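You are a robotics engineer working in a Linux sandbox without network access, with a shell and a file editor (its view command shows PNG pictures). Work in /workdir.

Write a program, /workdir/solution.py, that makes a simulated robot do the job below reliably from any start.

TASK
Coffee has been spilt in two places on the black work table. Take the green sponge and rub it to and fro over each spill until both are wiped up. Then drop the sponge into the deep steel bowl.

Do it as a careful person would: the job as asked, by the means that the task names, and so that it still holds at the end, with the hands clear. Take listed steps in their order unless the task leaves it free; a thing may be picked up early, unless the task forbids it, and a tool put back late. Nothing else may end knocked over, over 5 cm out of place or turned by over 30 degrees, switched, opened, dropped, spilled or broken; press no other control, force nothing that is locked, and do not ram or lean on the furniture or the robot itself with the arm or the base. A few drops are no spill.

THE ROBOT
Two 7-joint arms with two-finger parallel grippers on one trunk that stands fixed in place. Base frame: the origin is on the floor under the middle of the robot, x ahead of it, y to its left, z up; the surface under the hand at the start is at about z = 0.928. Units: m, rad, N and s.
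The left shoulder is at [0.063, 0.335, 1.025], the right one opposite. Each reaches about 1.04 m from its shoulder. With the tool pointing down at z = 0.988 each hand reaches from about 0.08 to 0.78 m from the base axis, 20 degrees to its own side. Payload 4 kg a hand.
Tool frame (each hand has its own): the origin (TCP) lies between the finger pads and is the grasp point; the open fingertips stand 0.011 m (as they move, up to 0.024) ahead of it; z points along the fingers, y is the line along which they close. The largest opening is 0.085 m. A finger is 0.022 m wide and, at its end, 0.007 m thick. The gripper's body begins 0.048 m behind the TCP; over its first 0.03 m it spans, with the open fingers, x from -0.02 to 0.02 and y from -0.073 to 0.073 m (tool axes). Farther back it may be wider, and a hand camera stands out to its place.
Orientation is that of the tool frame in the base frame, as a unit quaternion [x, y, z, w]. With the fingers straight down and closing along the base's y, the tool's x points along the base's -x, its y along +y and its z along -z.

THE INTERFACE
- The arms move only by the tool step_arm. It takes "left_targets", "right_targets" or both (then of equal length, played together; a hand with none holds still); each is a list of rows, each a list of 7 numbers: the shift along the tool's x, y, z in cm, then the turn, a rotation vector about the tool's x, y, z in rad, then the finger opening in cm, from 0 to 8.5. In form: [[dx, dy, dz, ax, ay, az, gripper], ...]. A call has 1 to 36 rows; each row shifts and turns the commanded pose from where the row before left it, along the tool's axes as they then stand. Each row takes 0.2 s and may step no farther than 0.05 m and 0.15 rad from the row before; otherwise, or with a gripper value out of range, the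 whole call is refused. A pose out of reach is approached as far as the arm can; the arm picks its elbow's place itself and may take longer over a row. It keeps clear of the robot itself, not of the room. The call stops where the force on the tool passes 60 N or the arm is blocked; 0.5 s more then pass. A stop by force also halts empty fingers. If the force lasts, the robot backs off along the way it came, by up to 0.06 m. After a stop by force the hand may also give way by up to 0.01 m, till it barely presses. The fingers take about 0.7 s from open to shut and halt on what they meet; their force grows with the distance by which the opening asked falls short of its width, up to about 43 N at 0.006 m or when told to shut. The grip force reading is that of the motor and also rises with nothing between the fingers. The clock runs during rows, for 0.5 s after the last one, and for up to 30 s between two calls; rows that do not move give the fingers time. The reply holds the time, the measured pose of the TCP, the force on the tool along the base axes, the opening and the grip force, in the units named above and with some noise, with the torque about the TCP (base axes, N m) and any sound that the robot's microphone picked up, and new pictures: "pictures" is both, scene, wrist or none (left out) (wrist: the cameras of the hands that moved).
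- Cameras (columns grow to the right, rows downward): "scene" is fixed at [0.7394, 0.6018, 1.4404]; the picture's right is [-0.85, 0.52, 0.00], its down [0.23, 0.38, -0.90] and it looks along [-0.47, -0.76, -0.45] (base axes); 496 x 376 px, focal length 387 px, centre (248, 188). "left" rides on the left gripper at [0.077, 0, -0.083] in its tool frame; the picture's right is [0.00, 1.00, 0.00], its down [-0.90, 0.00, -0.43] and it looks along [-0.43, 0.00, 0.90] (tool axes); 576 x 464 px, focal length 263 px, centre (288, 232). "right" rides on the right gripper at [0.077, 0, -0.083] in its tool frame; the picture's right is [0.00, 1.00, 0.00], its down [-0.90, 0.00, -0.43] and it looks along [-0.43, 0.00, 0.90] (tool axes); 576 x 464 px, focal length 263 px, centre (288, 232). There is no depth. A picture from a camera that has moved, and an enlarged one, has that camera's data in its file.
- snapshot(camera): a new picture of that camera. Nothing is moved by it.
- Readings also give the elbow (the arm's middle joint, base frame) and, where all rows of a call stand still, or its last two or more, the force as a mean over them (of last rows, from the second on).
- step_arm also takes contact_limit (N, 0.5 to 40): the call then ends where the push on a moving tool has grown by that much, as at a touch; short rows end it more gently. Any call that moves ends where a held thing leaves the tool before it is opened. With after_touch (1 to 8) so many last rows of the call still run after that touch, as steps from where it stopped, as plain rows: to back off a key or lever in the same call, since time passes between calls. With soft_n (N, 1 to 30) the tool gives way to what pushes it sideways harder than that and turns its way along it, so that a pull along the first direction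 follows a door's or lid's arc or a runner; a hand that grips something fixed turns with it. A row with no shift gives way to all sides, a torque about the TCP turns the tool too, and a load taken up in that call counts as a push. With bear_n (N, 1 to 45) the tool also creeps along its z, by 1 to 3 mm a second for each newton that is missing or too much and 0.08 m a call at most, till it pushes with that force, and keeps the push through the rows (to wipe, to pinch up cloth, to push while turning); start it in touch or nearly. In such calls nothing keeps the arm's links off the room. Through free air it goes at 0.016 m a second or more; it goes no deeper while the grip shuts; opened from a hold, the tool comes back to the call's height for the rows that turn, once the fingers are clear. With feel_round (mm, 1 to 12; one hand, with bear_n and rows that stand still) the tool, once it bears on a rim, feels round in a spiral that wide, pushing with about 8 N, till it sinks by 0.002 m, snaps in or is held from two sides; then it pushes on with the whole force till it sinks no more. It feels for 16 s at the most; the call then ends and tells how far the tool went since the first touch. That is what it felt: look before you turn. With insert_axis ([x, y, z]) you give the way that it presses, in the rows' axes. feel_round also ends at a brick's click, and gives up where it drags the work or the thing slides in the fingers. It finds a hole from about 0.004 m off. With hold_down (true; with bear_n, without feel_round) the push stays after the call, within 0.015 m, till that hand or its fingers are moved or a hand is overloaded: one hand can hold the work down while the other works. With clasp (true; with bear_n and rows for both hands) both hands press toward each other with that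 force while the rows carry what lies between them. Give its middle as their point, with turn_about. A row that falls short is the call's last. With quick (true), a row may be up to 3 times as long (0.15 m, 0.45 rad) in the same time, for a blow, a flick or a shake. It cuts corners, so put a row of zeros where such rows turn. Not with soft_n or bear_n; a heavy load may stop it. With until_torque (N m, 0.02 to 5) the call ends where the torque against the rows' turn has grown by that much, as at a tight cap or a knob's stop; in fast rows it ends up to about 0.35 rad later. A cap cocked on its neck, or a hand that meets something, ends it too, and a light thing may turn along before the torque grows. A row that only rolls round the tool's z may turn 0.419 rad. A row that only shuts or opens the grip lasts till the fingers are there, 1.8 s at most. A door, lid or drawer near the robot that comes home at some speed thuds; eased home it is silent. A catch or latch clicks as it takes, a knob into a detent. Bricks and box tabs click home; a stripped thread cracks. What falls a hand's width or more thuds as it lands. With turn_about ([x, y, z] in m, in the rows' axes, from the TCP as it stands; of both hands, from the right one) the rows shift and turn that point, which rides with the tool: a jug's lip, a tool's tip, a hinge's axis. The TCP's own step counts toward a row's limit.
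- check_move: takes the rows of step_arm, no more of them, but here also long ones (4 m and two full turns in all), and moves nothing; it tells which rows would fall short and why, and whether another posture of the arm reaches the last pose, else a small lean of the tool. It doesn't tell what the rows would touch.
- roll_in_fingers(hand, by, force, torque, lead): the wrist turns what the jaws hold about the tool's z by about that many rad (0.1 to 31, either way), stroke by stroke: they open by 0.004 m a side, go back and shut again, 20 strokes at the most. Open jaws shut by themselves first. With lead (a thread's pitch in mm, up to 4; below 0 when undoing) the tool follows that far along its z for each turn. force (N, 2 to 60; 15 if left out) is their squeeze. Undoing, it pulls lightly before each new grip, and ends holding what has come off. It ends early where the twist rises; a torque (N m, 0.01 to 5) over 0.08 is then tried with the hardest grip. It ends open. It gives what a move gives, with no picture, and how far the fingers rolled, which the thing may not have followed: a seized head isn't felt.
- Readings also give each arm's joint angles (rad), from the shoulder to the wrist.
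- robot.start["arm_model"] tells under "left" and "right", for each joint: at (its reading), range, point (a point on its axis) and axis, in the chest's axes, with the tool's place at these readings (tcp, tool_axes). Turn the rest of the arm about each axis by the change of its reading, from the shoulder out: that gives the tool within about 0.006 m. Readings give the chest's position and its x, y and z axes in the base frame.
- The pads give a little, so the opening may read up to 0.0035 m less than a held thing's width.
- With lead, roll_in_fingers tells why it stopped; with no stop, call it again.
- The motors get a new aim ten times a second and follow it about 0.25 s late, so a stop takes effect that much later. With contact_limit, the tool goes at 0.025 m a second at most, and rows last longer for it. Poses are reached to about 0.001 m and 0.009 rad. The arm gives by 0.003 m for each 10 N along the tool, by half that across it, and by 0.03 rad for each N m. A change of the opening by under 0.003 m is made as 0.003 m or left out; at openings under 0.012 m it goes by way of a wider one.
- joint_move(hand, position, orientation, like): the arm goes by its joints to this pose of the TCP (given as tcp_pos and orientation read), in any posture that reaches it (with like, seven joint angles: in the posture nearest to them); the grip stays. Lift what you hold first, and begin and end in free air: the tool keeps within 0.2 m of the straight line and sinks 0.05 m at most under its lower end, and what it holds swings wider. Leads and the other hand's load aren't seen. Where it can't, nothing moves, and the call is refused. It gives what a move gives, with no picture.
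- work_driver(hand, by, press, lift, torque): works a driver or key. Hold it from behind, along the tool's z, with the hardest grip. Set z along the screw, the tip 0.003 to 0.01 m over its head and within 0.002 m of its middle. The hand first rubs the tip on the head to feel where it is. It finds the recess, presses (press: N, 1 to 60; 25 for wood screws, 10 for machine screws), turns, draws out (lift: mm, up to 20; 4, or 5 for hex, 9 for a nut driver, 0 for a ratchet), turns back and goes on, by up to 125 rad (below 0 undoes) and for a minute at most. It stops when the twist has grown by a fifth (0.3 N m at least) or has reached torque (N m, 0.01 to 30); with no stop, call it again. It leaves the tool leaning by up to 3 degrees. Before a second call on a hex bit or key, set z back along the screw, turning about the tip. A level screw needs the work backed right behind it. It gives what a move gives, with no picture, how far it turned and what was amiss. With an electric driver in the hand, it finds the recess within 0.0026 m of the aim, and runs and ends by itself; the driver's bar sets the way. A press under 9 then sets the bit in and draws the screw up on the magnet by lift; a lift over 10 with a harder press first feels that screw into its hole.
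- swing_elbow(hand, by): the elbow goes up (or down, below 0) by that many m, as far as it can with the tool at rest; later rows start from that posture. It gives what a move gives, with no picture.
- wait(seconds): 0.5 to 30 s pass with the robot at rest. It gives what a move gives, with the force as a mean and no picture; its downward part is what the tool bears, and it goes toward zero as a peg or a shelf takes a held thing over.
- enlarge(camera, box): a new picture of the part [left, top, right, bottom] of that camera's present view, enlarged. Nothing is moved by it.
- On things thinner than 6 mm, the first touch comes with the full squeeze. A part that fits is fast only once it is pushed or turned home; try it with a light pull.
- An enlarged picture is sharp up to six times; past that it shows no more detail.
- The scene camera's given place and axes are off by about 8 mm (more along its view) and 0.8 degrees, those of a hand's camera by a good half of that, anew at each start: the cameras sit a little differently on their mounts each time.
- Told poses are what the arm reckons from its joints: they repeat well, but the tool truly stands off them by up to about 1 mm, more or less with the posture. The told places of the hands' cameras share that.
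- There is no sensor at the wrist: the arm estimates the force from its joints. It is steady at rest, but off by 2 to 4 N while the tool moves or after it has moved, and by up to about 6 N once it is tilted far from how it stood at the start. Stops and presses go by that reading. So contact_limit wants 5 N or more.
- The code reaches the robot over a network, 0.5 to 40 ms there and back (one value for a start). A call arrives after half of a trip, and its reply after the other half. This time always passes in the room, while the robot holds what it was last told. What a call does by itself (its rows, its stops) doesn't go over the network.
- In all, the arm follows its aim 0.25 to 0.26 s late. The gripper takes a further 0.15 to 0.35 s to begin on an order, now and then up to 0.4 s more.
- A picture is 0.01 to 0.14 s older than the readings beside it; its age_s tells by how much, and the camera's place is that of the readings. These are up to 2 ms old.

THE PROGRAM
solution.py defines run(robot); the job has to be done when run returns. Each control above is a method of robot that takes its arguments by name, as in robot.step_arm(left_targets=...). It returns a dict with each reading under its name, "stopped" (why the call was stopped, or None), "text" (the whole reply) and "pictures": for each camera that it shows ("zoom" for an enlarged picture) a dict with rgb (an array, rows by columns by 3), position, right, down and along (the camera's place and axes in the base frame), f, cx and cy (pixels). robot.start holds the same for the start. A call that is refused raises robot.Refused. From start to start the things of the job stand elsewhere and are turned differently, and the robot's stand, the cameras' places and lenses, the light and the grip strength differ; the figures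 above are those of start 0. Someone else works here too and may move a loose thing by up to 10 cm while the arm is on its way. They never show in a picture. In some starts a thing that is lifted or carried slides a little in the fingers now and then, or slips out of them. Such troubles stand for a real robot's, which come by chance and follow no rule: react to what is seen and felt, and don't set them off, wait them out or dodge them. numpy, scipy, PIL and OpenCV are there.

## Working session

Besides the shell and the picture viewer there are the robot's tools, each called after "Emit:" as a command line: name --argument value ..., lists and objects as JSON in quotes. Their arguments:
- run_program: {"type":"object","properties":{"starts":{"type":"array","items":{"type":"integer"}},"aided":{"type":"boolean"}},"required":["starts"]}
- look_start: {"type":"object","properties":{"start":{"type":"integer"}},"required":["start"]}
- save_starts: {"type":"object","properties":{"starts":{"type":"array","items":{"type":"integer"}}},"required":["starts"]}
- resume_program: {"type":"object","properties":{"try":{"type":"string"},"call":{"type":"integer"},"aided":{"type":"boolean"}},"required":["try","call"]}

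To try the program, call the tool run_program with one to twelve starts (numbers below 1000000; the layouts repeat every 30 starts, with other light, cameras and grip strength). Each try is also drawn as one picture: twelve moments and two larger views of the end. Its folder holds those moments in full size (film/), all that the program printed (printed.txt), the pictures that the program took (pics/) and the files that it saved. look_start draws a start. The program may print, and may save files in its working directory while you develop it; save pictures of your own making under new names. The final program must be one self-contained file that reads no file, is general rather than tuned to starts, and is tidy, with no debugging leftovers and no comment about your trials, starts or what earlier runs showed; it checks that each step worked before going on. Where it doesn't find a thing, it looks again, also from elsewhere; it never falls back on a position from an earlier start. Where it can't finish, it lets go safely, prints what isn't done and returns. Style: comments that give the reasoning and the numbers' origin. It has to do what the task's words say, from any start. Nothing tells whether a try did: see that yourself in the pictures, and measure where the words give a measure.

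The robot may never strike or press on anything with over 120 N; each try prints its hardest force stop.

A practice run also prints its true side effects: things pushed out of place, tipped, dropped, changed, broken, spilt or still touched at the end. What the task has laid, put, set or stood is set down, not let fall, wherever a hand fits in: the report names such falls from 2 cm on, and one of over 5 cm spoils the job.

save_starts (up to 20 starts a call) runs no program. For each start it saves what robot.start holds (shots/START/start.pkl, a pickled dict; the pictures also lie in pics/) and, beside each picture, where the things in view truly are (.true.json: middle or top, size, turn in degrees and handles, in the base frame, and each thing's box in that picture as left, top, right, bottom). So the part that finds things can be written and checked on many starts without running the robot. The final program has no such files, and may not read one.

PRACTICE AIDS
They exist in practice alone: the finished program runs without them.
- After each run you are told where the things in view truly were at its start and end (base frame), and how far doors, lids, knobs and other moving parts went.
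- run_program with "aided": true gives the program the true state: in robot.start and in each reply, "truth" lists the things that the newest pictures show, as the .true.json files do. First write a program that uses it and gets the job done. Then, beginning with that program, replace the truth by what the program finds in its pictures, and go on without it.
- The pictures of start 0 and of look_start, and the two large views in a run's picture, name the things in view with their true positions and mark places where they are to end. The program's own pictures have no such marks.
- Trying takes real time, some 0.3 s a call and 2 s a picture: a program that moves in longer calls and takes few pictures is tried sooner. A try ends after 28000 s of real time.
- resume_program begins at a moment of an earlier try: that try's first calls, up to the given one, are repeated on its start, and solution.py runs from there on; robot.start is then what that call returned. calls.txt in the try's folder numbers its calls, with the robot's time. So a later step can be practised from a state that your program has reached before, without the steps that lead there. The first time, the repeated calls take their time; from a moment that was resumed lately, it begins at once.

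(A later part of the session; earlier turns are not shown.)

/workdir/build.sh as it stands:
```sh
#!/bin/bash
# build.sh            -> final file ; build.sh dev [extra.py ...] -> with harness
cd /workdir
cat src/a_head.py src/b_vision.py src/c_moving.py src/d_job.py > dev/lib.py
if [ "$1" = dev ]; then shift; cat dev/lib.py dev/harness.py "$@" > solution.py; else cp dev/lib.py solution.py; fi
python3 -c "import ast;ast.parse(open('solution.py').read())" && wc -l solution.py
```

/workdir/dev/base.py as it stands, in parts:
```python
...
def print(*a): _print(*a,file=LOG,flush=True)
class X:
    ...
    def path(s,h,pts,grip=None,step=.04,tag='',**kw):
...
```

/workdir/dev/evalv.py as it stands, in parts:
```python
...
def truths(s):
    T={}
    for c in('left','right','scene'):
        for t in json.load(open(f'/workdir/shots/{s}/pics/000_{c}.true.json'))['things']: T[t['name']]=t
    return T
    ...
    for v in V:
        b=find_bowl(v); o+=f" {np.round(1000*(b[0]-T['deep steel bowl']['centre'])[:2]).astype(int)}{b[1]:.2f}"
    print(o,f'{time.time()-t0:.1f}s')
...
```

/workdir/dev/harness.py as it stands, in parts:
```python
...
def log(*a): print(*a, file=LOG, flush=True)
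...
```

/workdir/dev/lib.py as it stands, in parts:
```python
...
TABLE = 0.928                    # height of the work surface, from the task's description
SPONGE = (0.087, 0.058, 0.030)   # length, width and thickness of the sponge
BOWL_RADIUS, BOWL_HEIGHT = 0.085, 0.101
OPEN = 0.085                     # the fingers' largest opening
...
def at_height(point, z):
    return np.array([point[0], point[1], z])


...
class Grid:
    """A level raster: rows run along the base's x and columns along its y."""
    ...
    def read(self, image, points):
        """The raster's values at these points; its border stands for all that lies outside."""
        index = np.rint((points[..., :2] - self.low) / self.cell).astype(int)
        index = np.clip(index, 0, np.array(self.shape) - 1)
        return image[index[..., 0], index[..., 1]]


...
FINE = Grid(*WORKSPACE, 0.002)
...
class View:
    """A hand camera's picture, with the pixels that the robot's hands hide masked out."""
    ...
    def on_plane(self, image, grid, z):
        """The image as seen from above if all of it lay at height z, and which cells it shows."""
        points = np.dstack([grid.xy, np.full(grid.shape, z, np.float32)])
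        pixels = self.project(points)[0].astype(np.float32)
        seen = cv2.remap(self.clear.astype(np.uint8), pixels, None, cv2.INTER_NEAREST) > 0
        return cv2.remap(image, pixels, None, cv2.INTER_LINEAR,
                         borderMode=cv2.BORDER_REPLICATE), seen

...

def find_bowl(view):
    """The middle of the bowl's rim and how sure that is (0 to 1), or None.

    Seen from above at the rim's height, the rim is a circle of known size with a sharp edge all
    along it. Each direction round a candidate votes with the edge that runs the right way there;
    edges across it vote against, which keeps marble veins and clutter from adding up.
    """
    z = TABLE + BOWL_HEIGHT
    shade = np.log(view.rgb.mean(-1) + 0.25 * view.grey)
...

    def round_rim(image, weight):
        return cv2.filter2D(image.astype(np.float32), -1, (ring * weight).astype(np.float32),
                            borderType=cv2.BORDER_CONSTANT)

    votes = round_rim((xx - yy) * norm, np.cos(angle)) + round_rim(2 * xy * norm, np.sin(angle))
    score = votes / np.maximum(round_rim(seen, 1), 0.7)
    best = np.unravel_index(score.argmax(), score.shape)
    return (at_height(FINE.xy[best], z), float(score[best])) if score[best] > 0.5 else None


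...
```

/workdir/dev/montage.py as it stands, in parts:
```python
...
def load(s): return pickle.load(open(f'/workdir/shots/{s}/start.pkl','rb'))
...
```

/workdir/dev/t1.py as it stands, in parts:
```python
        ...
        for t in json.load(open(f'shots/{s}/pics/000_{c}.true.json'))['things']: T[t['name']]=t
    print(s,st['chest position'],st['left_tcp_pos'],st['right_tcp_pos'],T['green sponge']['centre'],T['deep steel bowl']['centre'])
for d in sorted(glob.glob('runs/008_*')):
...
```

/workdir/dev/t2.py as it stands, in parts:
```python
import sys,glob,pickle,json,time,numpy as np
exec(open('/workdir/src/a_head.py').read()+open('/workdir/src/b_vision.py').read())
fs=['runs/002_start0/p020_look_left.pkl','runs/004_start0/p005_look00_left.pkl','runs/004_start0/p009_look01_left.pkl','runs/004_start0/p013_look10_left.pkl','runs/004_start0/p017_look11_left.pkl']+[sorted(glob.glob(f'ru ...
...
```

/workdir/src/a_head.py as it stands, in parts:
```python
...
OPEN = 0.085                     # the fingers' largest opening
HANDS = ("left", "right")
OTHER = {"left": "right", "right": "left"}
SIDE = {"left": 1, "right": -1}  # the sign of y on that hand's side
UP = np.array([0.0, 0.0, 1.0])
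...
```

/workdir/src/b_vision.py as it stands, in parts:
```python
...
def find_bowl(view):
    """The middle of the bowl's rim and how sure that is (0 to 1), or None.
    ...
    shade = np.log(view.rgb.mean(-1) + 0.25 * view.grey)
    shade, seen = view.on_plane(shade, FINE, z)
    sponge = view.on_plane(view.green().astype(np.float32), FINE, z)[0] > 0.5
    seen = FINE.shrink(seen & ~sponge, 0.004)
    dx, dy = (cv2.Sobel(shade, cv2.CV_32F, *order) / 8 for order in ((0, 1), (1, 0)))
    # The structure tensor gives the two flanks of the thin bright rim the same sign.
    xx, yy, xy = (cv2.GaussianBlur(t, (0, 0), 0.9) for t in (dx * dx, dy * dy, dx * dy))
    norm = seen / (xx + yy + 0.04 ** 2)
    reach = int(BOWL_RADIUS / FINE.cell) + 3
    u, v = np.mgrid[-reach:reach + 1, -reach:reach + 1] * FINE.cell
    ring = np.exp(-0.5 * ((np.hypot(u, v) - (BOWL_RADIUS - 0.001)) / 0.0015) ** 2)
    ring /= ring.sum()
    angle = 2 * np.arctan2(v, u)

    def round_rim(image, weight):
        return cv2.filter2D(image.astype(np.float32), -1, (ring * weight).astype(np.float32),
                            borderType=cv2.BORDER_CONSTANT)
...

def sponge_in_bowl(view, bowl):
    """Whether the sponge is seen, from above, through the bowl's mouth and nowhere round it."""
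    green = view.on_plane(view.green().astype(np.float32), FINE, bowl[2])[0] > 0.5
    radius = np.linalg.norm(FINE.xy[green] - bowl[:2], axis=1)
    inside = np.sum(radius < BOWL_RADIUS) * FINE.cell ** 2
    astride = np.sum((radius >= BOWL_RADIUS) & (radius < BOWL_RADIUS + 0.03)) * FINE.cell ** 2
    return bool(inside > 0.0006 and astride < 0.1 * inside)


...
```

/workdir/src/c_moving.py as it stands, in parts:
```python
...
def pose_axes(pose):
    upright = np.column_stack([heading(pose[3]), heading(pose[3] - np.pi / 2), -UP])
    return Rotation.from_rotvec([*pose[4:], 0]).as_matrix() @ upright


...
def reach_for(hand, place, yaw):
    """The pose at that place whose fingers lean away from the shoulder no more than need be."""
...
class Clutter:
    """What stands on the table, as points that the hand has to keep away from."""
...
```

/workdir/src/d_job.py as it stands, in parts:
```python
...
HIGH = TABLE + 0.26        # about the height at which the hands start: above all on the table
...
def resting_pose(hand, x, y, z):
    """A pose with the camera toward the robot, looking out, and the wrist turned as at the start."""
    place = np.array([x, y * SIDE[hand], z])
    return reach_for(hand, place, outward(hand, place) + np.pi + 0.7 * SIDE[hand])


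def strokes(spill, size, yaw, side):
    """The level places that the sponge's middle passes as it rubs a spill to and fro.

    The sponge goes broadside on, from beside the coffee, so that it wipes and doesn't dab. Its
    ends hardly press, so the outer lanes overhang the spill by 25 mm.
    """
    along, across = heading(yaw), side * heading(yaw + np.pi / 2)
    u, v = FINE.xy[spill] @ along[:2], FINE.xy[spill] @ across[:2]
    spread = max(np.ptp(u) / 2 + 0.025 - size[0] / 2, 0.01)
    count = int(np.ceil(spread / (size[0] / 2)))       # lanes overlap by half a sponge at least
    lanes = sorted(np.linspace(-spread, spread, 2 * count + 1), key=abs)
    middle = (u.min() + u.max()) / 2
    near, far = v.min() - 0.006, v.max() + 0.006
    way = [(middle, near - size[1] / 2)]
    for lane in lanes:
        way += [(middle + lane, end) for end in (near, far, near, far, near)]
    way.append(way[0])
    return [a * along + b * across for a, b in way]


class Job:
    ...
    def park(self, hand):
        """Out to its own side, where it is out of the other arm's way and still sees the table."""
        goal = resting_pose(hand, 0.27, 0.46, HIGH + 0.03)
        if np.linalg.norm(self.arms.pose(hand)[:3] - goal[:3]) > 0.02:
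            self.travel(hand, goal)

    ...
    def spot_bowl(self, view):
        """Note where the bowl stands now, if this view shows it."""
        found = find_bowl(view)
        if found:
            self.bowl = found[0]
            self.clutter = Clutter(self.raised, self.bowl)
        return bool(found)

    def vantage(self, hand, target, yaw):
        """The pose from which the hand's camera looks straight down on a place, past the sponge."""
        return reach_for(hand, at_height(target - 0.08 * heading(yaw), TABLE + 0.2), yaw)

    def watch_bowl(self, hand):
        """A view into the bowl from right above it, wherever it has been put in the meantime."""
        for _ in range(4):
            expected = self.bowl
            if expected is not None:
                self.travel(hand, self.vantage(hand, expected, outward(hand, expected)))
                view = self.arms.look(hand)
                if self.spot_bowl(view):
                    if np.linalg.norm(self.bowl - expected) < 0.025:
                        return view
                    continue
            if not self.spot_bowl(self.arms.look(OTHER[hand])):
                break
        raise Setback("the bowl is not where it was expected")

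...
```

View /workdir/dev/o.png

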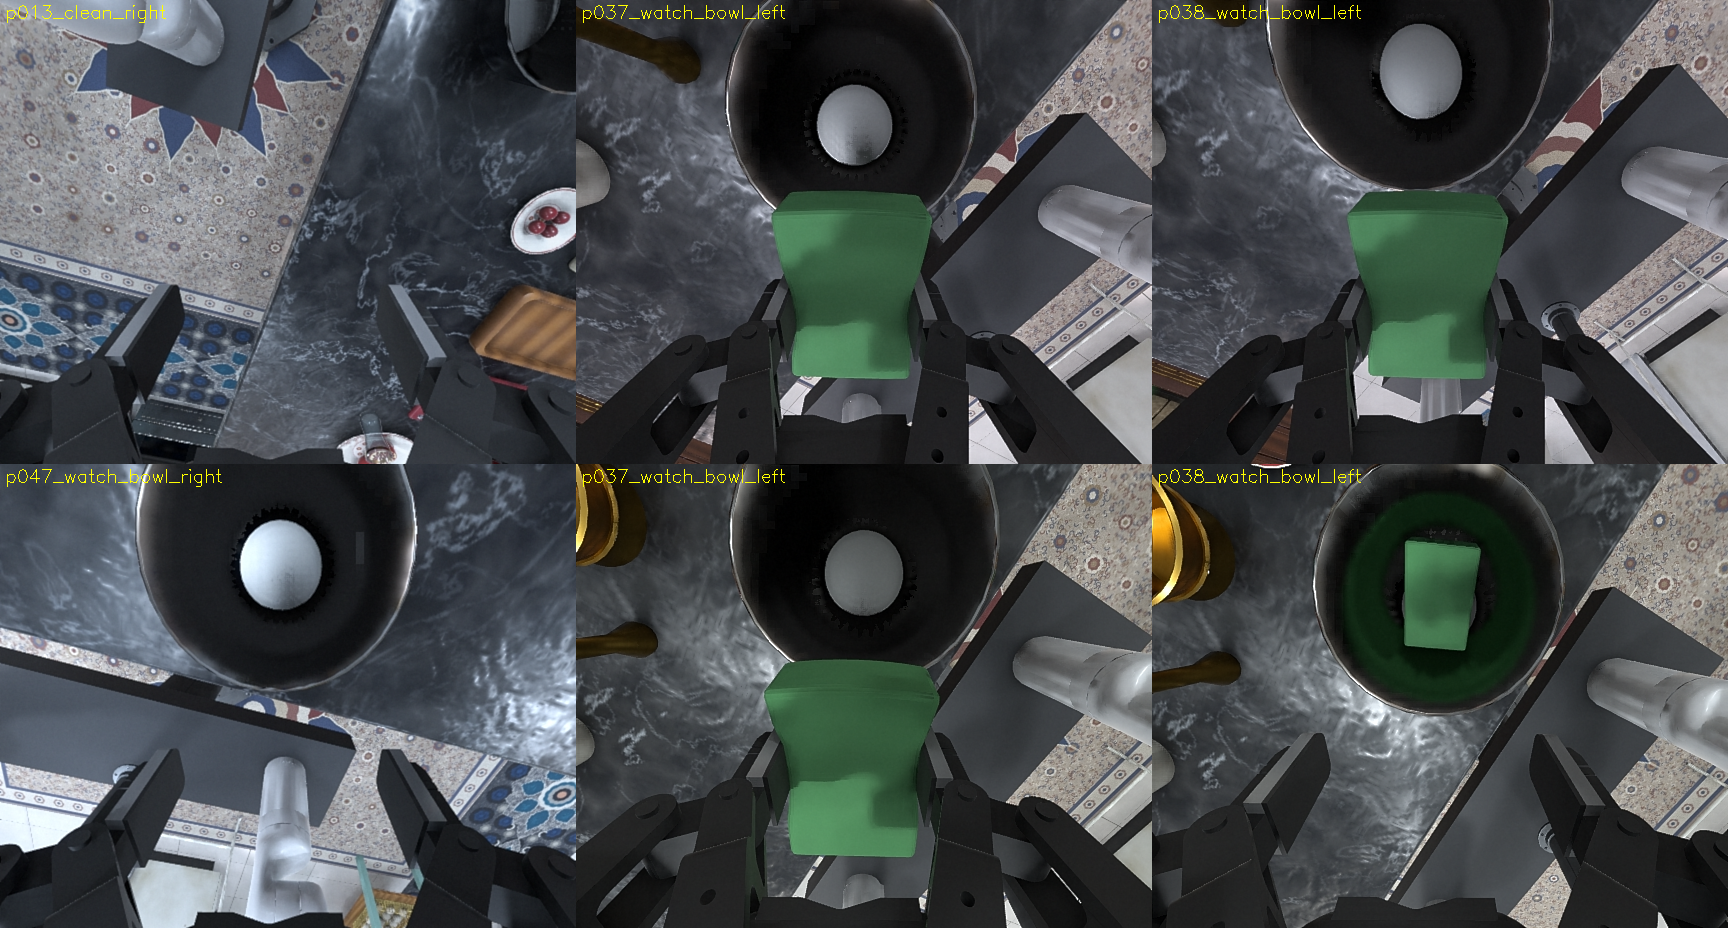

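```bash
cd /workdir && cat > dev/t3.py <<'EOF'
import sys,pickle,glob; sys.path.insert(0,'/workdir/dev')
import lib
from lib import *
src=open('/workdir/dev/lib.py').read().replace('score[best] > 0.5','score[best] > 0'); G={}; exec(src,G)
fs=sorted(glob.glob('runs/009_start16/p*_watch_bowl_*.pkl'))[:6]+sorted(glob.glob('runs/009_start1/p*_watch_bowl_*.pkl'))+sorted(glob.glob('runs/008_*/p*_up_left.pkl'))
ims=[]
for f in fs:
    v=View(*pickle.load(open(f,'rb'))); o=f[5:40]
    for R in (.079,.081,.083,.085,.087,.089,.091):
        G['BOWL_RADIUS']=R; b=G['find_bowl'](v); o+=f' {b[1]:.2f}'
    print(o)
    if len(ims)<3 and f in (fs[0],fs[4],fs[5]):
        g=Grid((.34,-.335),(.58,-.095),.0005); im,seen=v.on_plane(v.rgb,g,TABLE+BOWL_HEIGHT); im=(255*np.clip(im/255,0,1)**.6).astype('u1')[:480,:480,::-1].copy(); im[~seen[:480,:480]]//=3
        cv2.circle(im,(240,240),170,(0,0,255),1); ims.append(im)
cv2.imwrite('dev/o.png',np.hstack(ims))
EOF
python3 dev/t3.py
```

```text
009_start16/p037_watch_bowl_left.pk 0.70 0.66 0.58 0.51 0.49 0.48 0.45
009_start16/p038_watch_bowl_left.pk 0.73 0.70 0.68 0.63 0.56 0.52 0.47
009_start16/p039_watch_bowl_left.pk 0.71 0.66 0.60 0.54 0.49 0.48 0.45
009_start16/p040_watch_bowl_left.pk 0.72 0.69 0.66 0.61 0.55 0.50 0.45
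009_start16/p047_watch_bowl_right.p 0.90 0.90 0.89 0.86 0.80 0.72 0.62
009_start16/p053_watch_bowl_left.pk 0.66 0.62 0.56 0.46 0.45 0.42 0.42
009_start1/p037_watch_bowl_left.pkl 0.66 0.66 0.64 0.62 0.59 0.54 0.48
009_start1/p038_watch_bowl_left.pkl 0.89 0.92 0.90 0.90 0.86 0.79 0.67
008_start1/p019_up_left.pkl 0.89 0.92 0.89 0.86 0.86 0.81 0.65
008_start1208/p019_up_left.pkl 0.92 0.92 0.91 0.87 0.78 0.60 0.54
008_start305/p019_up_left.pkl 0.55 0.55 0.54 0.53 0.48 0.47 0.46
008_start32/p019_up_left.pkl 0.93 0.93 0.89 0.81 0.65 0.50 0.46
008_start43213/p019_up_left.pkl 0.84 0.90 0.91 0.88 0.82 0.73 0.58
008_start63/p019_up_left.pkl 0.92 0.88 0.74 0.59 0.52 0.48 0.44
008_start900016/p019_up_left.pkl 0.91 0.90 0.88 0.86 0.77 0.59 0.53
008_start94/p019_up_left.pkl 0.91 0.87 0.80 0.66 0.57 0.52 0.46
```

View /workdir/dev/o.png

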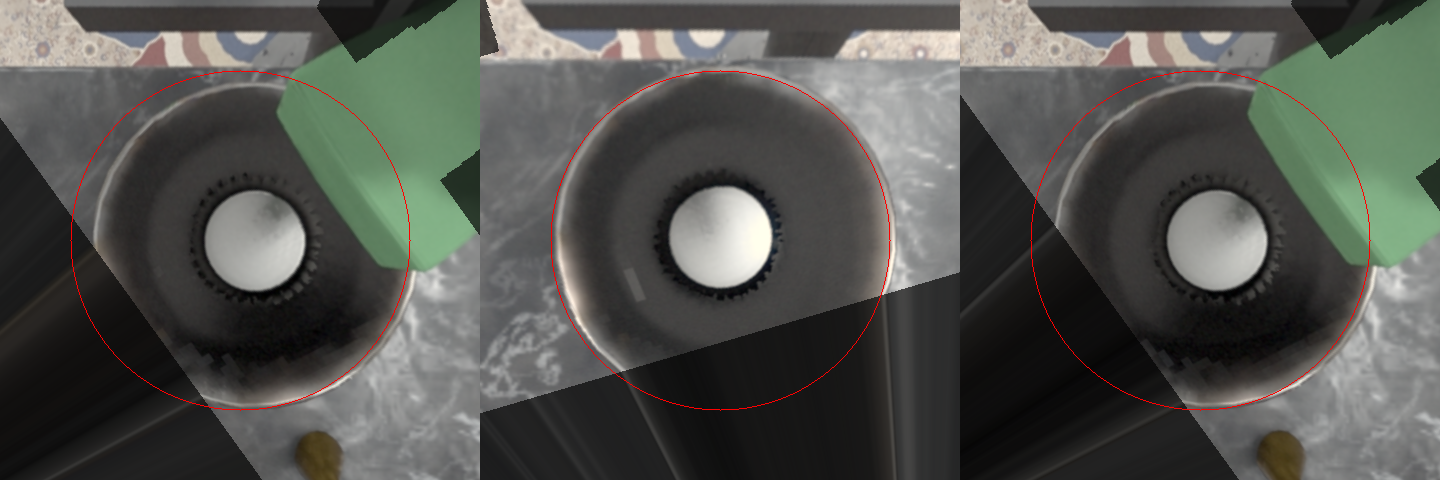

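```bash
cd /workdir && python3 - <<'EOF'
p='/workdir/src/b_vision.py'; s=open(p).read()
a=s.index("    reach = int(BOWL_RADIUS / FINE.cell) + 3"); b=s.index("def sponge_in_bowl")
s=s[:a]+'''    u, v = np.mgrid[-48:49, -48:49] * FINE.cell
    angle = 2 * np.arctan2(v, u)

    def round_rim(image, kernel):
        return cv2.filter2D(image.astype(np.float32), -1, kernel.astype(np.float32),
                            borderType=cv2.BORDER_CONSTANT)

    scores = []
    # The rim's inner edge counts too, and an error in the camera's height scales it by up to 4 %.
    for radius in BOWL_RADIUS * np.array([0.925, 0.955, 0.985, 1.015]):
        ring = np.exp(-0.5 * ((np.hypot(u, v) - radius) / 0.0015) ** 2)
        ring /= ring.sum()
        votes = (round_rim((xx - yy) * norm, ring * np.cos(angle))
                 + round_rim(2 * xy * norm, ring * np.sin(angle)))
        # Up to a third of the rim may be hidden without loss.
        scores.append(votes / np.maximum(round_rim(seen, ring), 0.67))
    score = np.max(scores, axis=0)
    best = np.unravel_index(score.argmax(), score.shape)
    return (at_height(FINE.xy[best], z), float(score[best])) if score[best] > 0.55 else None


'''+s[b:]
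open(p,'w').write(s)
EOF
./build.sh dev; cat > dev/evalb.py <<'EOF'
import sys,pickle,glob,json,re,numpy as np
from multiprocessing import Pool
src=open('/workdir/dev/lib.py').read(); src=re.sub(r'    return \(at_height\(FINE.xy\[best\].*','    return score',src); G={}; exec(src,G)
def truths(s):
    T={}
    for c in('left','right','scene'):
        for t in json.load(open(f'/workdir/shots/{s}/pics/000_{c}.true.json'))['things']: T[t['name']]=t
    return T
def one(f):
    s=int(re.search(r'start(\d+)',f).group(1))%30; c=np.array(truths(s)['deep steel bowl']['centre'][:2])
    v=G['View'](*pickle.load(open(f,'rb'))); sc=G['find_bowl'](v); d=np.linalg.norm(G['FINE'].xy-c,axis=-1)
    t=np.where(d<.022,sc,-1); fl=np.where(d>=.03,sc,-1)
    return f,t.max(),d.flat[t.argmax()],fl.max(),d.flat[fl.argmax()]
fs=[f for pat in sys.argv[1:] for f in sorted(glob.glob(pat))]
with Pool(8) as P: R=P.map(one,fs)
groups={}
for r in R: groups.setdefault(re.sub(r'.*p\d+_','',r[0])[:-4],[]).append(r)
for k,g in groups.items():
    t=np.array([r[1] for r in g]); far=[r for r in g if r[3]>r[1]]
    print(f'{k:18s} n={len(g)} true min/med {t.min():.2f} {np.median(t):.2f} err max {max([r[2] for r in g if r[1]>.55]+[0])*1000:.0f} | winning false max',[(f'{r[3]:.2f}',f'{r[4]:.2f}',r[0][5:25]) for r in sorted(far,key=lambda r:-r[3])[:2]])
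EOF
nproc; time python3 dev/evalb.py 'runs/00[67]_*/p*_rpark_right.pkl' 'runs/00[67]_*/p*_overbowl_left.pkl' 'runs/008*/p*_st*.pkl' 'runs/008*/p*_[bu]*.pkl' 'runs/008*/p*_over*.pkl' 'runs/009*/p*_[sw]*.pkl' 'runs/009*/p013_clean*.pkl'
```

```text
877 solution.py
2
rpark_right        n=36 true min/med 0.69 0.87 err max 16 | winning false max []
overbowl_left      n=52 true min/med 0.19 0.61 err max 17 | winning false max [('0.49', '0.22', '007_start15/p019_ove'), ('0.44', '0.23', '006_start4/p019_over')]
st0_right          n=8 true min/med 0.76 0.80 err max 14 | winning false max []
st1_right          n=8 true min/med 0.73 0.81 err max 14 | winning false max []
st2_right          n=8 true min/med 0.75 0.81 err max 13 | winning false max []
st0_left           n=8 true min/med 0.00 0.00 err max 0 | winning false max [('0.39', '0.63', '008_start1208/p004_s'), ('0.39', '0.42', '008_start305/p004_st')]
st1_left           n=8 true min/med 0.00 0.00 err max 0 | winning false max [('0.51', '0.63', '008_start1208/p005_s'), ('0.41', '0.63', '008_start32/p005_st1')]
st2_left           n=8 true min/med 0.00 0.00 err max 0 | winning false max [('0.41', '0.48', '008_start305/p006_st'), ('0.40', '0.44', '008_start94/p006_st2')]
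bowl_right         n=8 true min/med 0.84 0.89 err max 12 | winning false max []
up_left            n=8 true min/med 0.58 0.91 err max 11 | winning false max []
back_left          n=8 true min/med 0.00 0.00 err max 0 | winning false max [('0.41', '0.46', '008_start900016/p020'), ('0.40', '0.54', '008_start305/p020_ba')]
survey_right       n=21 true min/med 0.83 0.90 err max 9 | winning false max []
survey_left        n=21 true min/med 0.00 0.03 err max 0 | winning false max [('0.47', '0.50', '009_start16/p072_sur'), ('0.45', '0.50', '009_start16/p058_sur')]
watch_bowl_left    n=11 true min/med 0.67 0.69 err max 11 | winning false max []
watch_bowl_right   n=10 true min/med 0.31 0.61 err max 2 | winning false max [('0.36', '0.17', '009_start16/p110_wat'), ('0.36', '0.17', '009_start16/p068_wat')]
clean_right        n=2 true min/med 0.31 0.47 err max 3 | winning false max [('0.36', '0.17', '009_start16/p013_cle')]
real	0m26.382s
user	0m46.554s
sys	0m4.103s
```

```bash
cd /workdir && python3 - <<'EOF'
p='/workdir/src/d_job.py'; s=open(p).read()
a=s.index("    def vantage(self"); b=s.index("    def watch_bowl")
s=s[:a]+s[b:]
s=s.replace("self.vantage(","vantage(")
s=s.replace('''def strokes(spill''','''def vantage(hand, target, yaw):
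    """The pose 0.19 m above a target from which the camera sees it whole, past a held sponge."""
    place = target + 0.19 * UP
    for _ in range(8):             # moving changes the lean, and with it where the camera looks
        pose = reach_for(hand, place, yaw)
        axes = pose_axes(pose)
        camera = place + axes @ CAMERA
        place = place + 0.4 * (target - camera - axes[:, 2] * (target - camera)[2] / axes[2, 2])
    return pose


def strokes(spill''')
s=s.replace("np.pi + 0.7 * SIDE[hand]","np.pi + 0.55 * SIDE[hand]")
s=s.replace("resting_pose(hand, 0.27, 0.46, HIGH + 0.03)","resting_pose(hand, 0.30, 0.41, HIGH + 0.05)")
s=s.replace('''        found = find_bowl(view)
        if found:
            self.bowl = found[0]
            self.clutter = Clutter(self.raised, self.bowl)
        return bool(found)
''','''        found = find_bowl(view)
        # It may have been moved by 10 cm; anything round that is farther off is another thing.
        if not found or self.bowl is not None and np.linalg.norm(found[0] - self.bowl) > 0.15:
            return False
        self.bowl = found[0]
        self.clutter = Clutter(self.raised, self.bowl)
        return True
''')
open(p,'w').write(s)
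p='/workdir/src/a_head.py'; s=open(p).read()
s=s.replace('HANDS = ("left"','CAMERA = (0.077, 0.0, -0.083)    # a hand\'s camera in its tool frame\nHANDS = ("left"')
open(p,'w').write(s)
EOF
printf "TINT = -1\nROUNDS = 3\n" > dev/x_rounds.py; ./build.sh dev dev/x_rounds.py
cat > dev/summ.py <<'EOF'
import sys,glob,re,numpy as np
for d in sorted(glob.glob(f'/workdir/runs/{sys.argv[1]}_*'),key=lambda d:int(d.split('start')[1])):
    L=open(d+'/log.txt').read().split('\n')
    ins=' '.join('%s/%.0f'%(l.split()[2],1000*float(l.split()[5])) for l in L if l.startswith('INSPECT'))
    iou=[float(l.split()[2]) for l in L if l.startswith('HOLD')]
    bw=' '.join('-' if 'None' in l else l.split()[-1][1:4] for l in L if l.startswith('BOWL'))
    def poses(tag): return [np.array(re.search(r'\[(.*?)\]',l).group(1).split(),float) for l in L if l.startswith(tag+' ') and ' F ' in l]
    rub=poses('rub'); yaws=sorted({int(np.degrees(p[3])) for p in rub}); dr=poses('drop')
    low=min(dr,key=lambda p:p[2]) if dr else np.zeros(6)
    fz=[float(re.search(r'F \[(.*?)\]',l).group(1).split(',')[2]) for l in L if l.startswith('rub ') and ' F ' in l]
    print(d.split('start')[1],'| drops/tint',ins,'| iou %.2f'%min(iou+[1]),'| bowl',bw,'| yaw',yaws,'z %.3f'%max([p[2] for p in rub]+[0]),'F %.0f'%max(fz+[0]),'| drop z %.3f lean %.0f'%(low[2],np.degrees(np.hypot(*low[4:]))),'| looks',len(glob.glob(d+'/p*_pick_*.pkl')),[l[11:80] for l in L if l.startswith('SETBACK')][:3] or '')
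EOF
```

```text
889 solution.py
```

Emit:
run_program --starts '[16,17,305,34,66,14]'

```text
start 16: the program ran to its end; ended at 237 s after 114 calls; force stops 0; side effects: none; picture: runs/010_start16/film.png
truly, at the start (base frame, m): green sponge middle [0.62, 0.15, 0.943]; deep steel bowl middle [0.46, -0.215, 0.978], turned -16.0 degrees; brass pestle middle [0.625, -0.165, 0.998], turned -90.0 degrees; cream jug middle [0.672, 0.021, 0.978], turned 110.0 degrees; brass mortar middle [0.69, -0.26, 0.964], turned -90.0 degrees
truly, at the end (base frame, m): green sponge middle [0.46, -0.21, 0.962]; deep steel bowl middle [0.46, -0.215, 0.978], turned -16.0 degrees
truly, parts that move: cherry stoner plunger slides from 0 (shut) to 22 (open) mm: -0 at the start, -0 to -0 on the way, -0 at the end; front noodle roll turns from 0 (shut) to 360 (open) degrees: 0 at the start, 0 to 0 on the way, 0 at the end; back noodle roll turns from 0 (shut) to 360 (open) degrees: 0 at the start, 0 to 0 on the way, 0 at the end; noodle roller crank turns from 0 (shut) to 360 (open) degrees: 0 at the start, 0 to 0 on the way, 0 at the end; churn dasher turns from 0 (shut) to 360 (open) degrees: 0 at the start, 0 to 0 on the way, 0 at the end
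Not done: 2 of the two spills found, 0 seen to be wiped up.

start 17: the program ran to its end; ended at 613 s after 267 calls; force stops 3, the hardest at 97 N; side effects: pestle tipped; lime was pushed out of place; lime was pushed out of place; lime was pushed out of place; pestle was pushed out of place; picture: runs/010_start17/film.png
truly, at the start (base frame, m): green sponge middle [0.57, 0.2, 0.943]; deep steel bowl middle [0.451, -0.398, 0.978], turned 178.0 degrees; brass pestle middle [0.575, -0.115, 0.998], turned -90.0 degrees; cream jug middle [0.622, 0.071, 0.978], turned 110.0 degrees; brass mortar middle [0.64, -0.21, 0.964], turned -90.0 degrees; front noodle roll middle [0.704, 0.3, 1.016], turned to 0.0 degrees (shut 0.0, open 360.0); sour cherry middle [0.593, -0.349, 0.942], turned -90.0 degrees
truly, at the end (base frame, m): green sponge middle [0.447, -0.398, 0.963]; deep steel bowl middle [0.451, -0.398, 0.978], turned 178.0 degrees; sour cherry middle [0.593, -0.349, 0.942], turned -90.0 degrees; saucer middle [0.605, -0.36, 0.937], turned -90.0 degrees; brass pestle middle [0.5, -0.165, 0.944], turned 72.0 degrees; sour cherry middle [0.616, -0.372, 0.942], turned -90.0 degrees; sour cherry middle [0.616, -0.349, 0.942], turned -90.0 degrees
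truly, parts that move: front noodle roll turns from 0 (shut) to 360 (open) degrees: 0 at the start, 0 to 0 on the way, 0 at the end; cherry stoner plunger slides from 0 (shut) to 22 (open) mm: -0 at the start, -0 to -0 on the way, -0 at the end; back noodle roll turns from 0 (shut) to 360 (open) degrees: 0 at the start, 0 to 0 on the way, 0 at the end; noodle roller crank turns from 0 (shut) to 360 (open) degrees: 0 at the start, 0 to 0 on the way, 0 at the end; churn dasher turns from 0 (shut) to 360 (open) degrees: 0 at the start, 0 to 0 on the way, 0 at the end
Setback: the right hand was stopped: stopped in row 13 (right hand): the force on the tool passed its limit at 97 N (the readings are from after the stop); the commanded pose is now the measured one.
Setback: the right hand was stopped: stopped in row 16 (right hand): the force on the tool passed its limit at 94 N (the readings are from after the stop); the commanded pose is now the measured one.
Setback: the right hand was stopped: stopped in row 24 (right hand): the force on the tool passed its limit at 60 N (the readings are from after the stop); the commanded pose is now the measured one.
Not done: 2 of the two spills found, 0 seen to be wiped up.

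start 305: the program ran to its end; ended at 237 s after 111 calls; force stops 0; side effects: none; picture: runs/010_start305/film.png
truly, at the start (base frame, m): green sponge middle [0.67, 0.2, 0.943]; deep steel bowl middle [0.462, -0.317, 0.978], turned 23.0 degrees; brass pestle middle [0.675, -0.115, 0.998], turned -90.0 degrees
truly, at the end (base frame, m): green sponge middle [0.466, -0.322, 0.96]; deep steel bowl middle [0.462, -0.317, 0.978], turned 23.0 degrees
truly, parts that move: cherry stoner plunger slides from 0 (shut) to 22 (open) mm: -0 at the start, -0 to -0 on the way, -0 at the end; front noodle roll turns from 0 (shut) to 360 (open) degrees: 0 at the start, 0 to 0 on the way, 0 at the end; back noodle roll turns from 0 (shut) to 360 (open) degrees: 0 at the start, 0 to 0 on the way, 0 at the end; churn dasher turns from 0 (shut) to 360 (open) degrees: 0 at the start, 0 to 0 on the way, 0 at the end
Not done: 2 of the two spills found, 0 seen to be wiped up.

start 34: the program ran to its end; ended at 375 s after 174 calls; force stops 0; side effects: none; picture: runs/010_start34/film.png
truly, at the start (base frame, m): green sponge middle [0.62, 0.25, 0.943]; deep steel bowl middle [0.437, -0.226, 0.978], turned 52.0 degrees; brass pestle middle [0.625, -0.065, 0.998], turned -90.0 degrees; brass mortar middle [0.69, -0.16, 0.964], turned -90.0 degrees; sour cherry middle [0.643, -0.299, 0.942], turned -90.0 degrees
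truly, at the end (base frame, m): green sponge middle [0.44, -0.229, 0.964]; deep steel bowl middle [0.437, -0.226, 0.978], turned 52.0 degrees
truly, parts that move: cherry stoner plunger slides from 0 (shut) to 22 (open) mm: -0 at the start, -0 to -0 on the way, -0 at the end; front noodle roll turns from 0 (shut) to 360 (open) degrees: 0 at the start, 0 to 0 on the way, 0 at the end; back noodle roll turns from 0 (shut) to 360 (open) degrees: 0 at the start, 0 to 0 on the way, 0 at the end; noodle roller crank turns from 0 (shut) to 360 (open) degrees: 0 at the start, 0 to 0 on the way, 0 at the end; butter churn crank turns from 0 (shut) to 360 (open) degrees: 0 at the start, 0 to 0 on the way, 0 at the end; churn dasher turns from 0 (shut) to 360 (open) degrees: 0 at the start, 0 to 0 on the way, 0 at the end
Setback: the sponge could not be lined up with the fingers.
Not done: 2 of the two spills found, 0 seen to be wiped up.

start 66: the program ran to its end; ended at 237 s after 111 calls; force stops 0; side effects: none; picture: runs/010_start66/film.png
truly, at the start (base frame, m): green sponge middle [0.62, 0.25, 0.943]; deep steel bowl middle [0.452, -0.176, 0.978], turned 62.0 degrees; brass pestle middle [0.625, -0.065, 0.998], turned -90.0 degrees; brass mortar middle [0.69, -0.16, 0.964], turned -90.0 degrees; cream jug middle [0.672, 0.121, 0.978], turned 110.0 degrees; sour cherry middle [0.643, -0.299, 0.942], turned -90.0 degrees
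truly, at the end (base frame, m): green sponge middle [0.451, -0.174, 0.963]; deep steel bowl middle [0.452, -0.176, 0.978], turned 62.0 degrees
truly, parts that move: cherry stoner plunger slides from 0 (shut) to 22 (open) mm: -0 at the start, -0 to -0 on the way, -0 at the end; front noodle roll turns from 0 (shut) to 360 (open) degrees: 0 at the start, 0 to 0 on the way, 0 at the end; back noodle roll turns from 0 (shut) to 360 (open) degrees: 0 at the start, 0 to 0 on the way, 0 at the end; churn dasher turns from 0 (shut) to 360 (open) degrees: 0 at the start, 0 to 0 on the way, 0 at the end
Not done: 2 of the two spills found, 0 seen to be wiped up.

start 14: the program ran to its end; ended at 234 s after 111 calls; force stops 0; side effects: none; picture: runs/010_start14/film.png
truly, at the start (base frame, m): green sponge middle [0.67, 0.2, 0.943]; deep steel bowl middle [0.525, -0.287, 0.978], turned 19.0 degrees; brass pestle middle [0.675, -0.115, 0.998], turned -90.0 degrees
truly, at the end (base frame, m): green sponge middle [0.528, -0.293, 0.961]; deep steel bowl middle [0.525, -0.287, 0.978], turned 19.0 degrees
truly, parts that move: cherry stoner plunger slides from 0 (shut) to 22 (open) mm: -0 at the start, -0 to -0 on the way, -0 at the end; front noodle roll turns from 0 (shut) to 360 (open) degrees: 0 at the start, 0 to 0 on the way, 0 at the end; back noodle roll turns from 0 (shut) to 360 (open) degrees: 0 at the start, 0 to 0 on the way, 0 at the end; churn dasher turns from 0 (shut) to 360 (open) degrees: 0 at the start, 0 to 0 on the way, 0 at the end
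Not done: 2 of the two spills found, 0 seen to be wiped up.
```

```bash
cd /workdir && python3 dev/summ.py 010
```

```text
14 | drops/tint 0.0/6 0.0/-0 0.0/-0 0.0/4 0.0/-3 0.0/-3 | iou 0.92 | bowl .84 .83 .83 .83 .81 .81 .92 .89 | yaw [69, 99] z 0.976 F 6 | drop z 1.034 lean 24 | looks 5 
16 | drops/tint 0.0/6 0.0/0 0.0/0 0.0/4 0.0/-3 0.0/-2 | iou 0.92 | bowl .86 .87 .87 .87 .87 .87 .92 .90 | yaw [69, 70, 99] z 0.976 F 5 | drop z 1.034 lean 7 | looks 6 
17 | drops/tint 0.0/6 0.0/-1 0.0/-1 0.2/-2 0.0/-1 0.0/-2 | iou 0.85 | bowl - - - - - - - - - .94 .95 | yaw [69, 70, 71, 99, 100] z 1.040 F 8 | drop z 1.034 lean 0 | looks 20 ['rub the right hand was stopped: stopped in row 13 (right hand): the f', 'clean the right hand was stopped: stopped in row 13 (right hand): the', 'rub the right hand was stopped: stopped in row 16 (right hand): the f']
34 | drops/tint 0.0/0 0.0/0 0.0/0 0.0/-1 0.0/-2 0.0/-2 | iou 0.90 | bowl .86 .85 .85 .85 .85 .85 .91 .90 | yaw [99, 100] z 0.977 F 5 | drop z 1.033 lean 7 | looks 16 ['pick the sponge could not be lined up with the fingers']
66 | drops/tint 0.0/6 0.0/-1 0.0/-1 0.0/3 0.0/-3 0.0/-3 | iou 0.92 | bowl .76 .76 .76 .76 .75 .76 .93 .92 | yaw [9, 99, 100] z 0.976 F 5 | drop z 1.033 lean 0 | looks 5 
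305 | drops/tint 0.0/7 0.0/-0 0.0/-0 0.0/4 0.0/-3 0.0/-3 | iou 0.93 | bowl .88 .89 .88 .88 .89 .89 .90 .79 | yaw [99, 100] z 0.976 F 5 | drop z 1.033 lean 23 | looks 5 
```

```bash
cd /workdir
sed 's/array//g; s/np.float64//g' runs/010_start17/log.txt | grep -vE "^(survey [0-9]|BOWL|HOLD)" | head -24 | cut -c1-250; echo; sed 's/array//g; s/np.float64//g' runs/010_start34/log.txt | grep -vE "^(survey [0-9]|BOWL|HOLD)" | head -14 | cut -c1-170
```

```text
SURVEY (([0.5673, 0.1983, 0.943 ]), (1.7510552041682825)) bowl [ 0.452 -0.392  1.029] [([ 0.7007, -0.1028]), ([0.4095, 0.2134])]
survey cpu 4.2
pick 28.4 l 11 [ 0.2995  0.4099  1.2385 -2.285   0.0198 -0.0482] F [0.4, 0.6, -1.0] w 0.0853 0.0 q [0.319, 1.375, 0.063, 1.868, 2.52]  
pick 29.1 r 1 [ 0.3005 -0.4093  1.2373  2.285  -0.0115 -0.0541] F [0.2, -0.7, -0.4] w 0.0853 0.0 q [0.344, 1.382, 0.058, 1.859, 2.517]  
pick 34.9 r 22 [ 0.5663  0.1975  1.0857  1.7482  0.276  -0.2598] F [-0.5, 0.1, -0.9] w 0.0853 0.0 q [-0.105, 0.548, 0.086, 1.389, 0.918]  
pick 39.6 r 2 [ 0.5684  0.2008  1.0075  1.7467  0.208  -0.1953] F [0.4, -0.2, 0.2] w 0.0853 0.1 q [-0.105, 0.569, 0.087, 1.367, 0.915]  
pick 43.9 r 2 [ 0.5672  0.2001  0.9563  1.7459  0.1463 -0.1436] F [0.8, -1.0, 0.2] w 0.0853 0.1 q [-0.099, 0.524, 0.091, 1.4, 0.913]  
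pick 46.3 r 1 [ 0.5676  0.2001  0.957   1.7459  0.1479 -0.1449] F [0.2, -0.7, 2.2] w 0.0513 4.1 q [-0.098, 0.524, 0.091, 1.4, 0.913]  
pick 48.2 r 2 [ 0.5681  0.2007  0.9965  1.7449  0.1862 -0.1772] F [0.6, -0.4, -0.4] w 0.0508 3.7 q [-0.103, 0.532, 0.091, 1.4, 0.913]  
pick cpu 0.3
rub 53.1 r 9 [0.326  0.198  0.9761 1.7421 0.0056 0.0005] F [0.0, -0.5, 0.9] w 0.0508 3.4 q [-0.099, 1.009, 0.065, 1.398, 0.6]  
rub 54.4 r 1 [0.327  0.1976 0.9567 1.7478 0.0028 0.0002] F [-1.0, -0.8, 3.2] w 0.0513 3.5 q [-0.101, 1.047, 0.07, 1.351, 0.606]  
rub 62.1 r 36 [ 0.432   0.1751  0.9543  1.7437 -0.0036 -0.0074] F [1.9, 0.2, 3.3] w 0.0513 4.4 q [-0.094, 0.852, 0.08, 1.442, 0.768]  
rub 69.8 r 36 [ 0.414   0.2528  0.9541  1.7465  0.0603 -0.0401] F [-2.0, -1.9, 2.7] w 0.0513 3.8 q [-0.101, 0.609, 0.087, 1.494, 0.693]  
rub 72.5 r 11 [ 0.3261  0.1966  0.9545  1.7478 -0.0013 -0.0015] F [0.9, 1.0, 3.1] w 0.0513 4.0 q [-0.087, 1.056, 0.061, 1.344, 0.607]  
rub cpu 0.3
inspect 74.8 r 9 [ 0.4208  0.1372  1.1168  1.7449  0.0107 -0.009 ] F [-0.7, -0.2, 0.1] w 0.0508 3.1 q [-0.094, 0.522, 0.066, 1.857, 0.81]  
INSPECT drops 0.0 cm2 tint 0.0061
rub 79.5 r 8 [ 0.3264  0.1977  0.9764  1.7449 -0.0028 -0.0002] F [-0.2, 0.1, 0.0] w 0.0508 3.5 q [-0.084, 1.0, 0.059, 1.408, 0.609]  
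rub 80.9 r 1 [ 0.3263  0.1974  0.9563  1.7449 -0.0028 -0.0002] F [-1.2, -0.5, 1.6] w 0.0513 3.8 q [-0.087, 1.047, 0.063, 1.351, 0.607]  
rub 88.6 r 36 [ 0.4318  0.176   0.9545  1.7437  0.0072 -0.0008] F [2.2, 0.1, 2.6] w 0.0513 4.4 q [-0.086, 0.857, 0.063, 1.433, 0.777]  
rub 96.3 r 36 [ 0.4172  0.2531  0.9552  1.7437  0.0731 -0.0405] F [-0.4, -1.2, 1.6] w 0.0513 3.8 q [-0.086, 0.623, 0.068, 1.477, 0.7]  
rub 99.0 r 11 [ 0.3265  0.1983  0.9552  1.7493  0.0146 -0.0044] F [0.9, 1.9, 2.5] w 0.0513 4.0 q [-0.11, 1.068, 0.075, 1.325, 0.6]  
rub cpu 0.3

SURVEY (([0.6245, 0.2453, 0.943 ]), (1.7668034288236676)) bowl [ 0.448 -0.222  1.029] [([0.4656, 0.2642]), ([0.5072, 0.0661])]
survey cpu 3.6
pick 25.7 l 1 [ 0.4406  0.1294  1.1883 -3.0436 -0.0041  0.0018] F [-0.8, 0.3, 0.5] w 0.0853 0.1 q [0.731, 1.065, -0.229, 1.82, 2.761]  
pick 33.4 l 36 [ 0.6195  0.2431  1.1893  1.6346 -0.0161 -0.1166] F [-1.7, -0.8, 1.2] w 0.0853 0.1 q [1.281, 0.567, -0.888, 2.014, -1.485]  
pick 34.7 l 4 [ 0.6236  0.2464  1.0874  1.7706  0.0072 -0.0007] F [0.3, 0.6, 0.4] w 0.0853 0.1 q [1.265, 0.812, -0.822, 1.88, -1.513]  
pick 36.9 l 3 [ 0.6129  0.2461  1.0875  1.7521 -0.0059  0.0023] F [-0.8, 0.0, -0.1] w 0.0853 0.1 q [1.267, 0.873, -0.803, 1.861, -1.473]  
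pick 41.7 l 3 [0.613  0.2468 1.0065 1.7606 0.0013 0.0015] F [-0.6, 0.4, 1.3] w 0.0853 0.0 q [1.248, 1.117, -0.796, 1.646, -1.4]  
pick 45.3 l 2 [ 0.6136  0.2472  0.9567  1.7449  0.0002 -0.0028] F [-1.2, -0.4, 2.1] w 0.0853 0.0 q [1.236, 1.232, -0.833, 1.532, -1.335]  
pick 48.1 l 6 [ 0.6089  0.2713  1.1056  1.7478  0.0002 -0.0028] F [-1.3, -0.4, 0.2] w 0.0853 0.1 q [1.269, 0.85, -0.784, 1.887, -1.435]  
pick 50.3 l 3 [ 0.613   0.2454  1.0868  1.7549  0.0003 -0.0028] F [-0.7, 0.8, 0.7] w 0.0853 0.1 q [1.257, 0.878, -0.787, 1.848, -1.482]  
pick 55.0 l 3 [0.6126 0.2461 1.0066 1.7606 0.001  0.0044] F [0.4, 0.6, 1.4] w 0.0853 0.1 q [1.258, 1.117, -0.803, 1.653, -1.398]  
pick 58.6 l 2 [0.6132 0.2476 0.9571 1.7521 0.001  0.0044] F [-1.2, 1.1, 2.2] w 0.0853 0.0 q [1.243, 1.223, -0.838, 1.546, -1.34]  
pick 61.4 l 6 [ 0.6091  0.272   1.1044  1.7521 -0.0038 -0.0046] F [0.1, -0.2, 1.4] w 0.0853 0.1 q [1.271, 0.857, -0.787, 1.883, -1.435]  
pick 63.6 l 3 [ 0.6122  0.2452  1.0874  1.7634 -0.0034  0.0054] F [-1.5, -0.3, 0.2] w 0.0853 0.0 q [1.257, 0.871, -0.792, 1.859, -1.489]  
```

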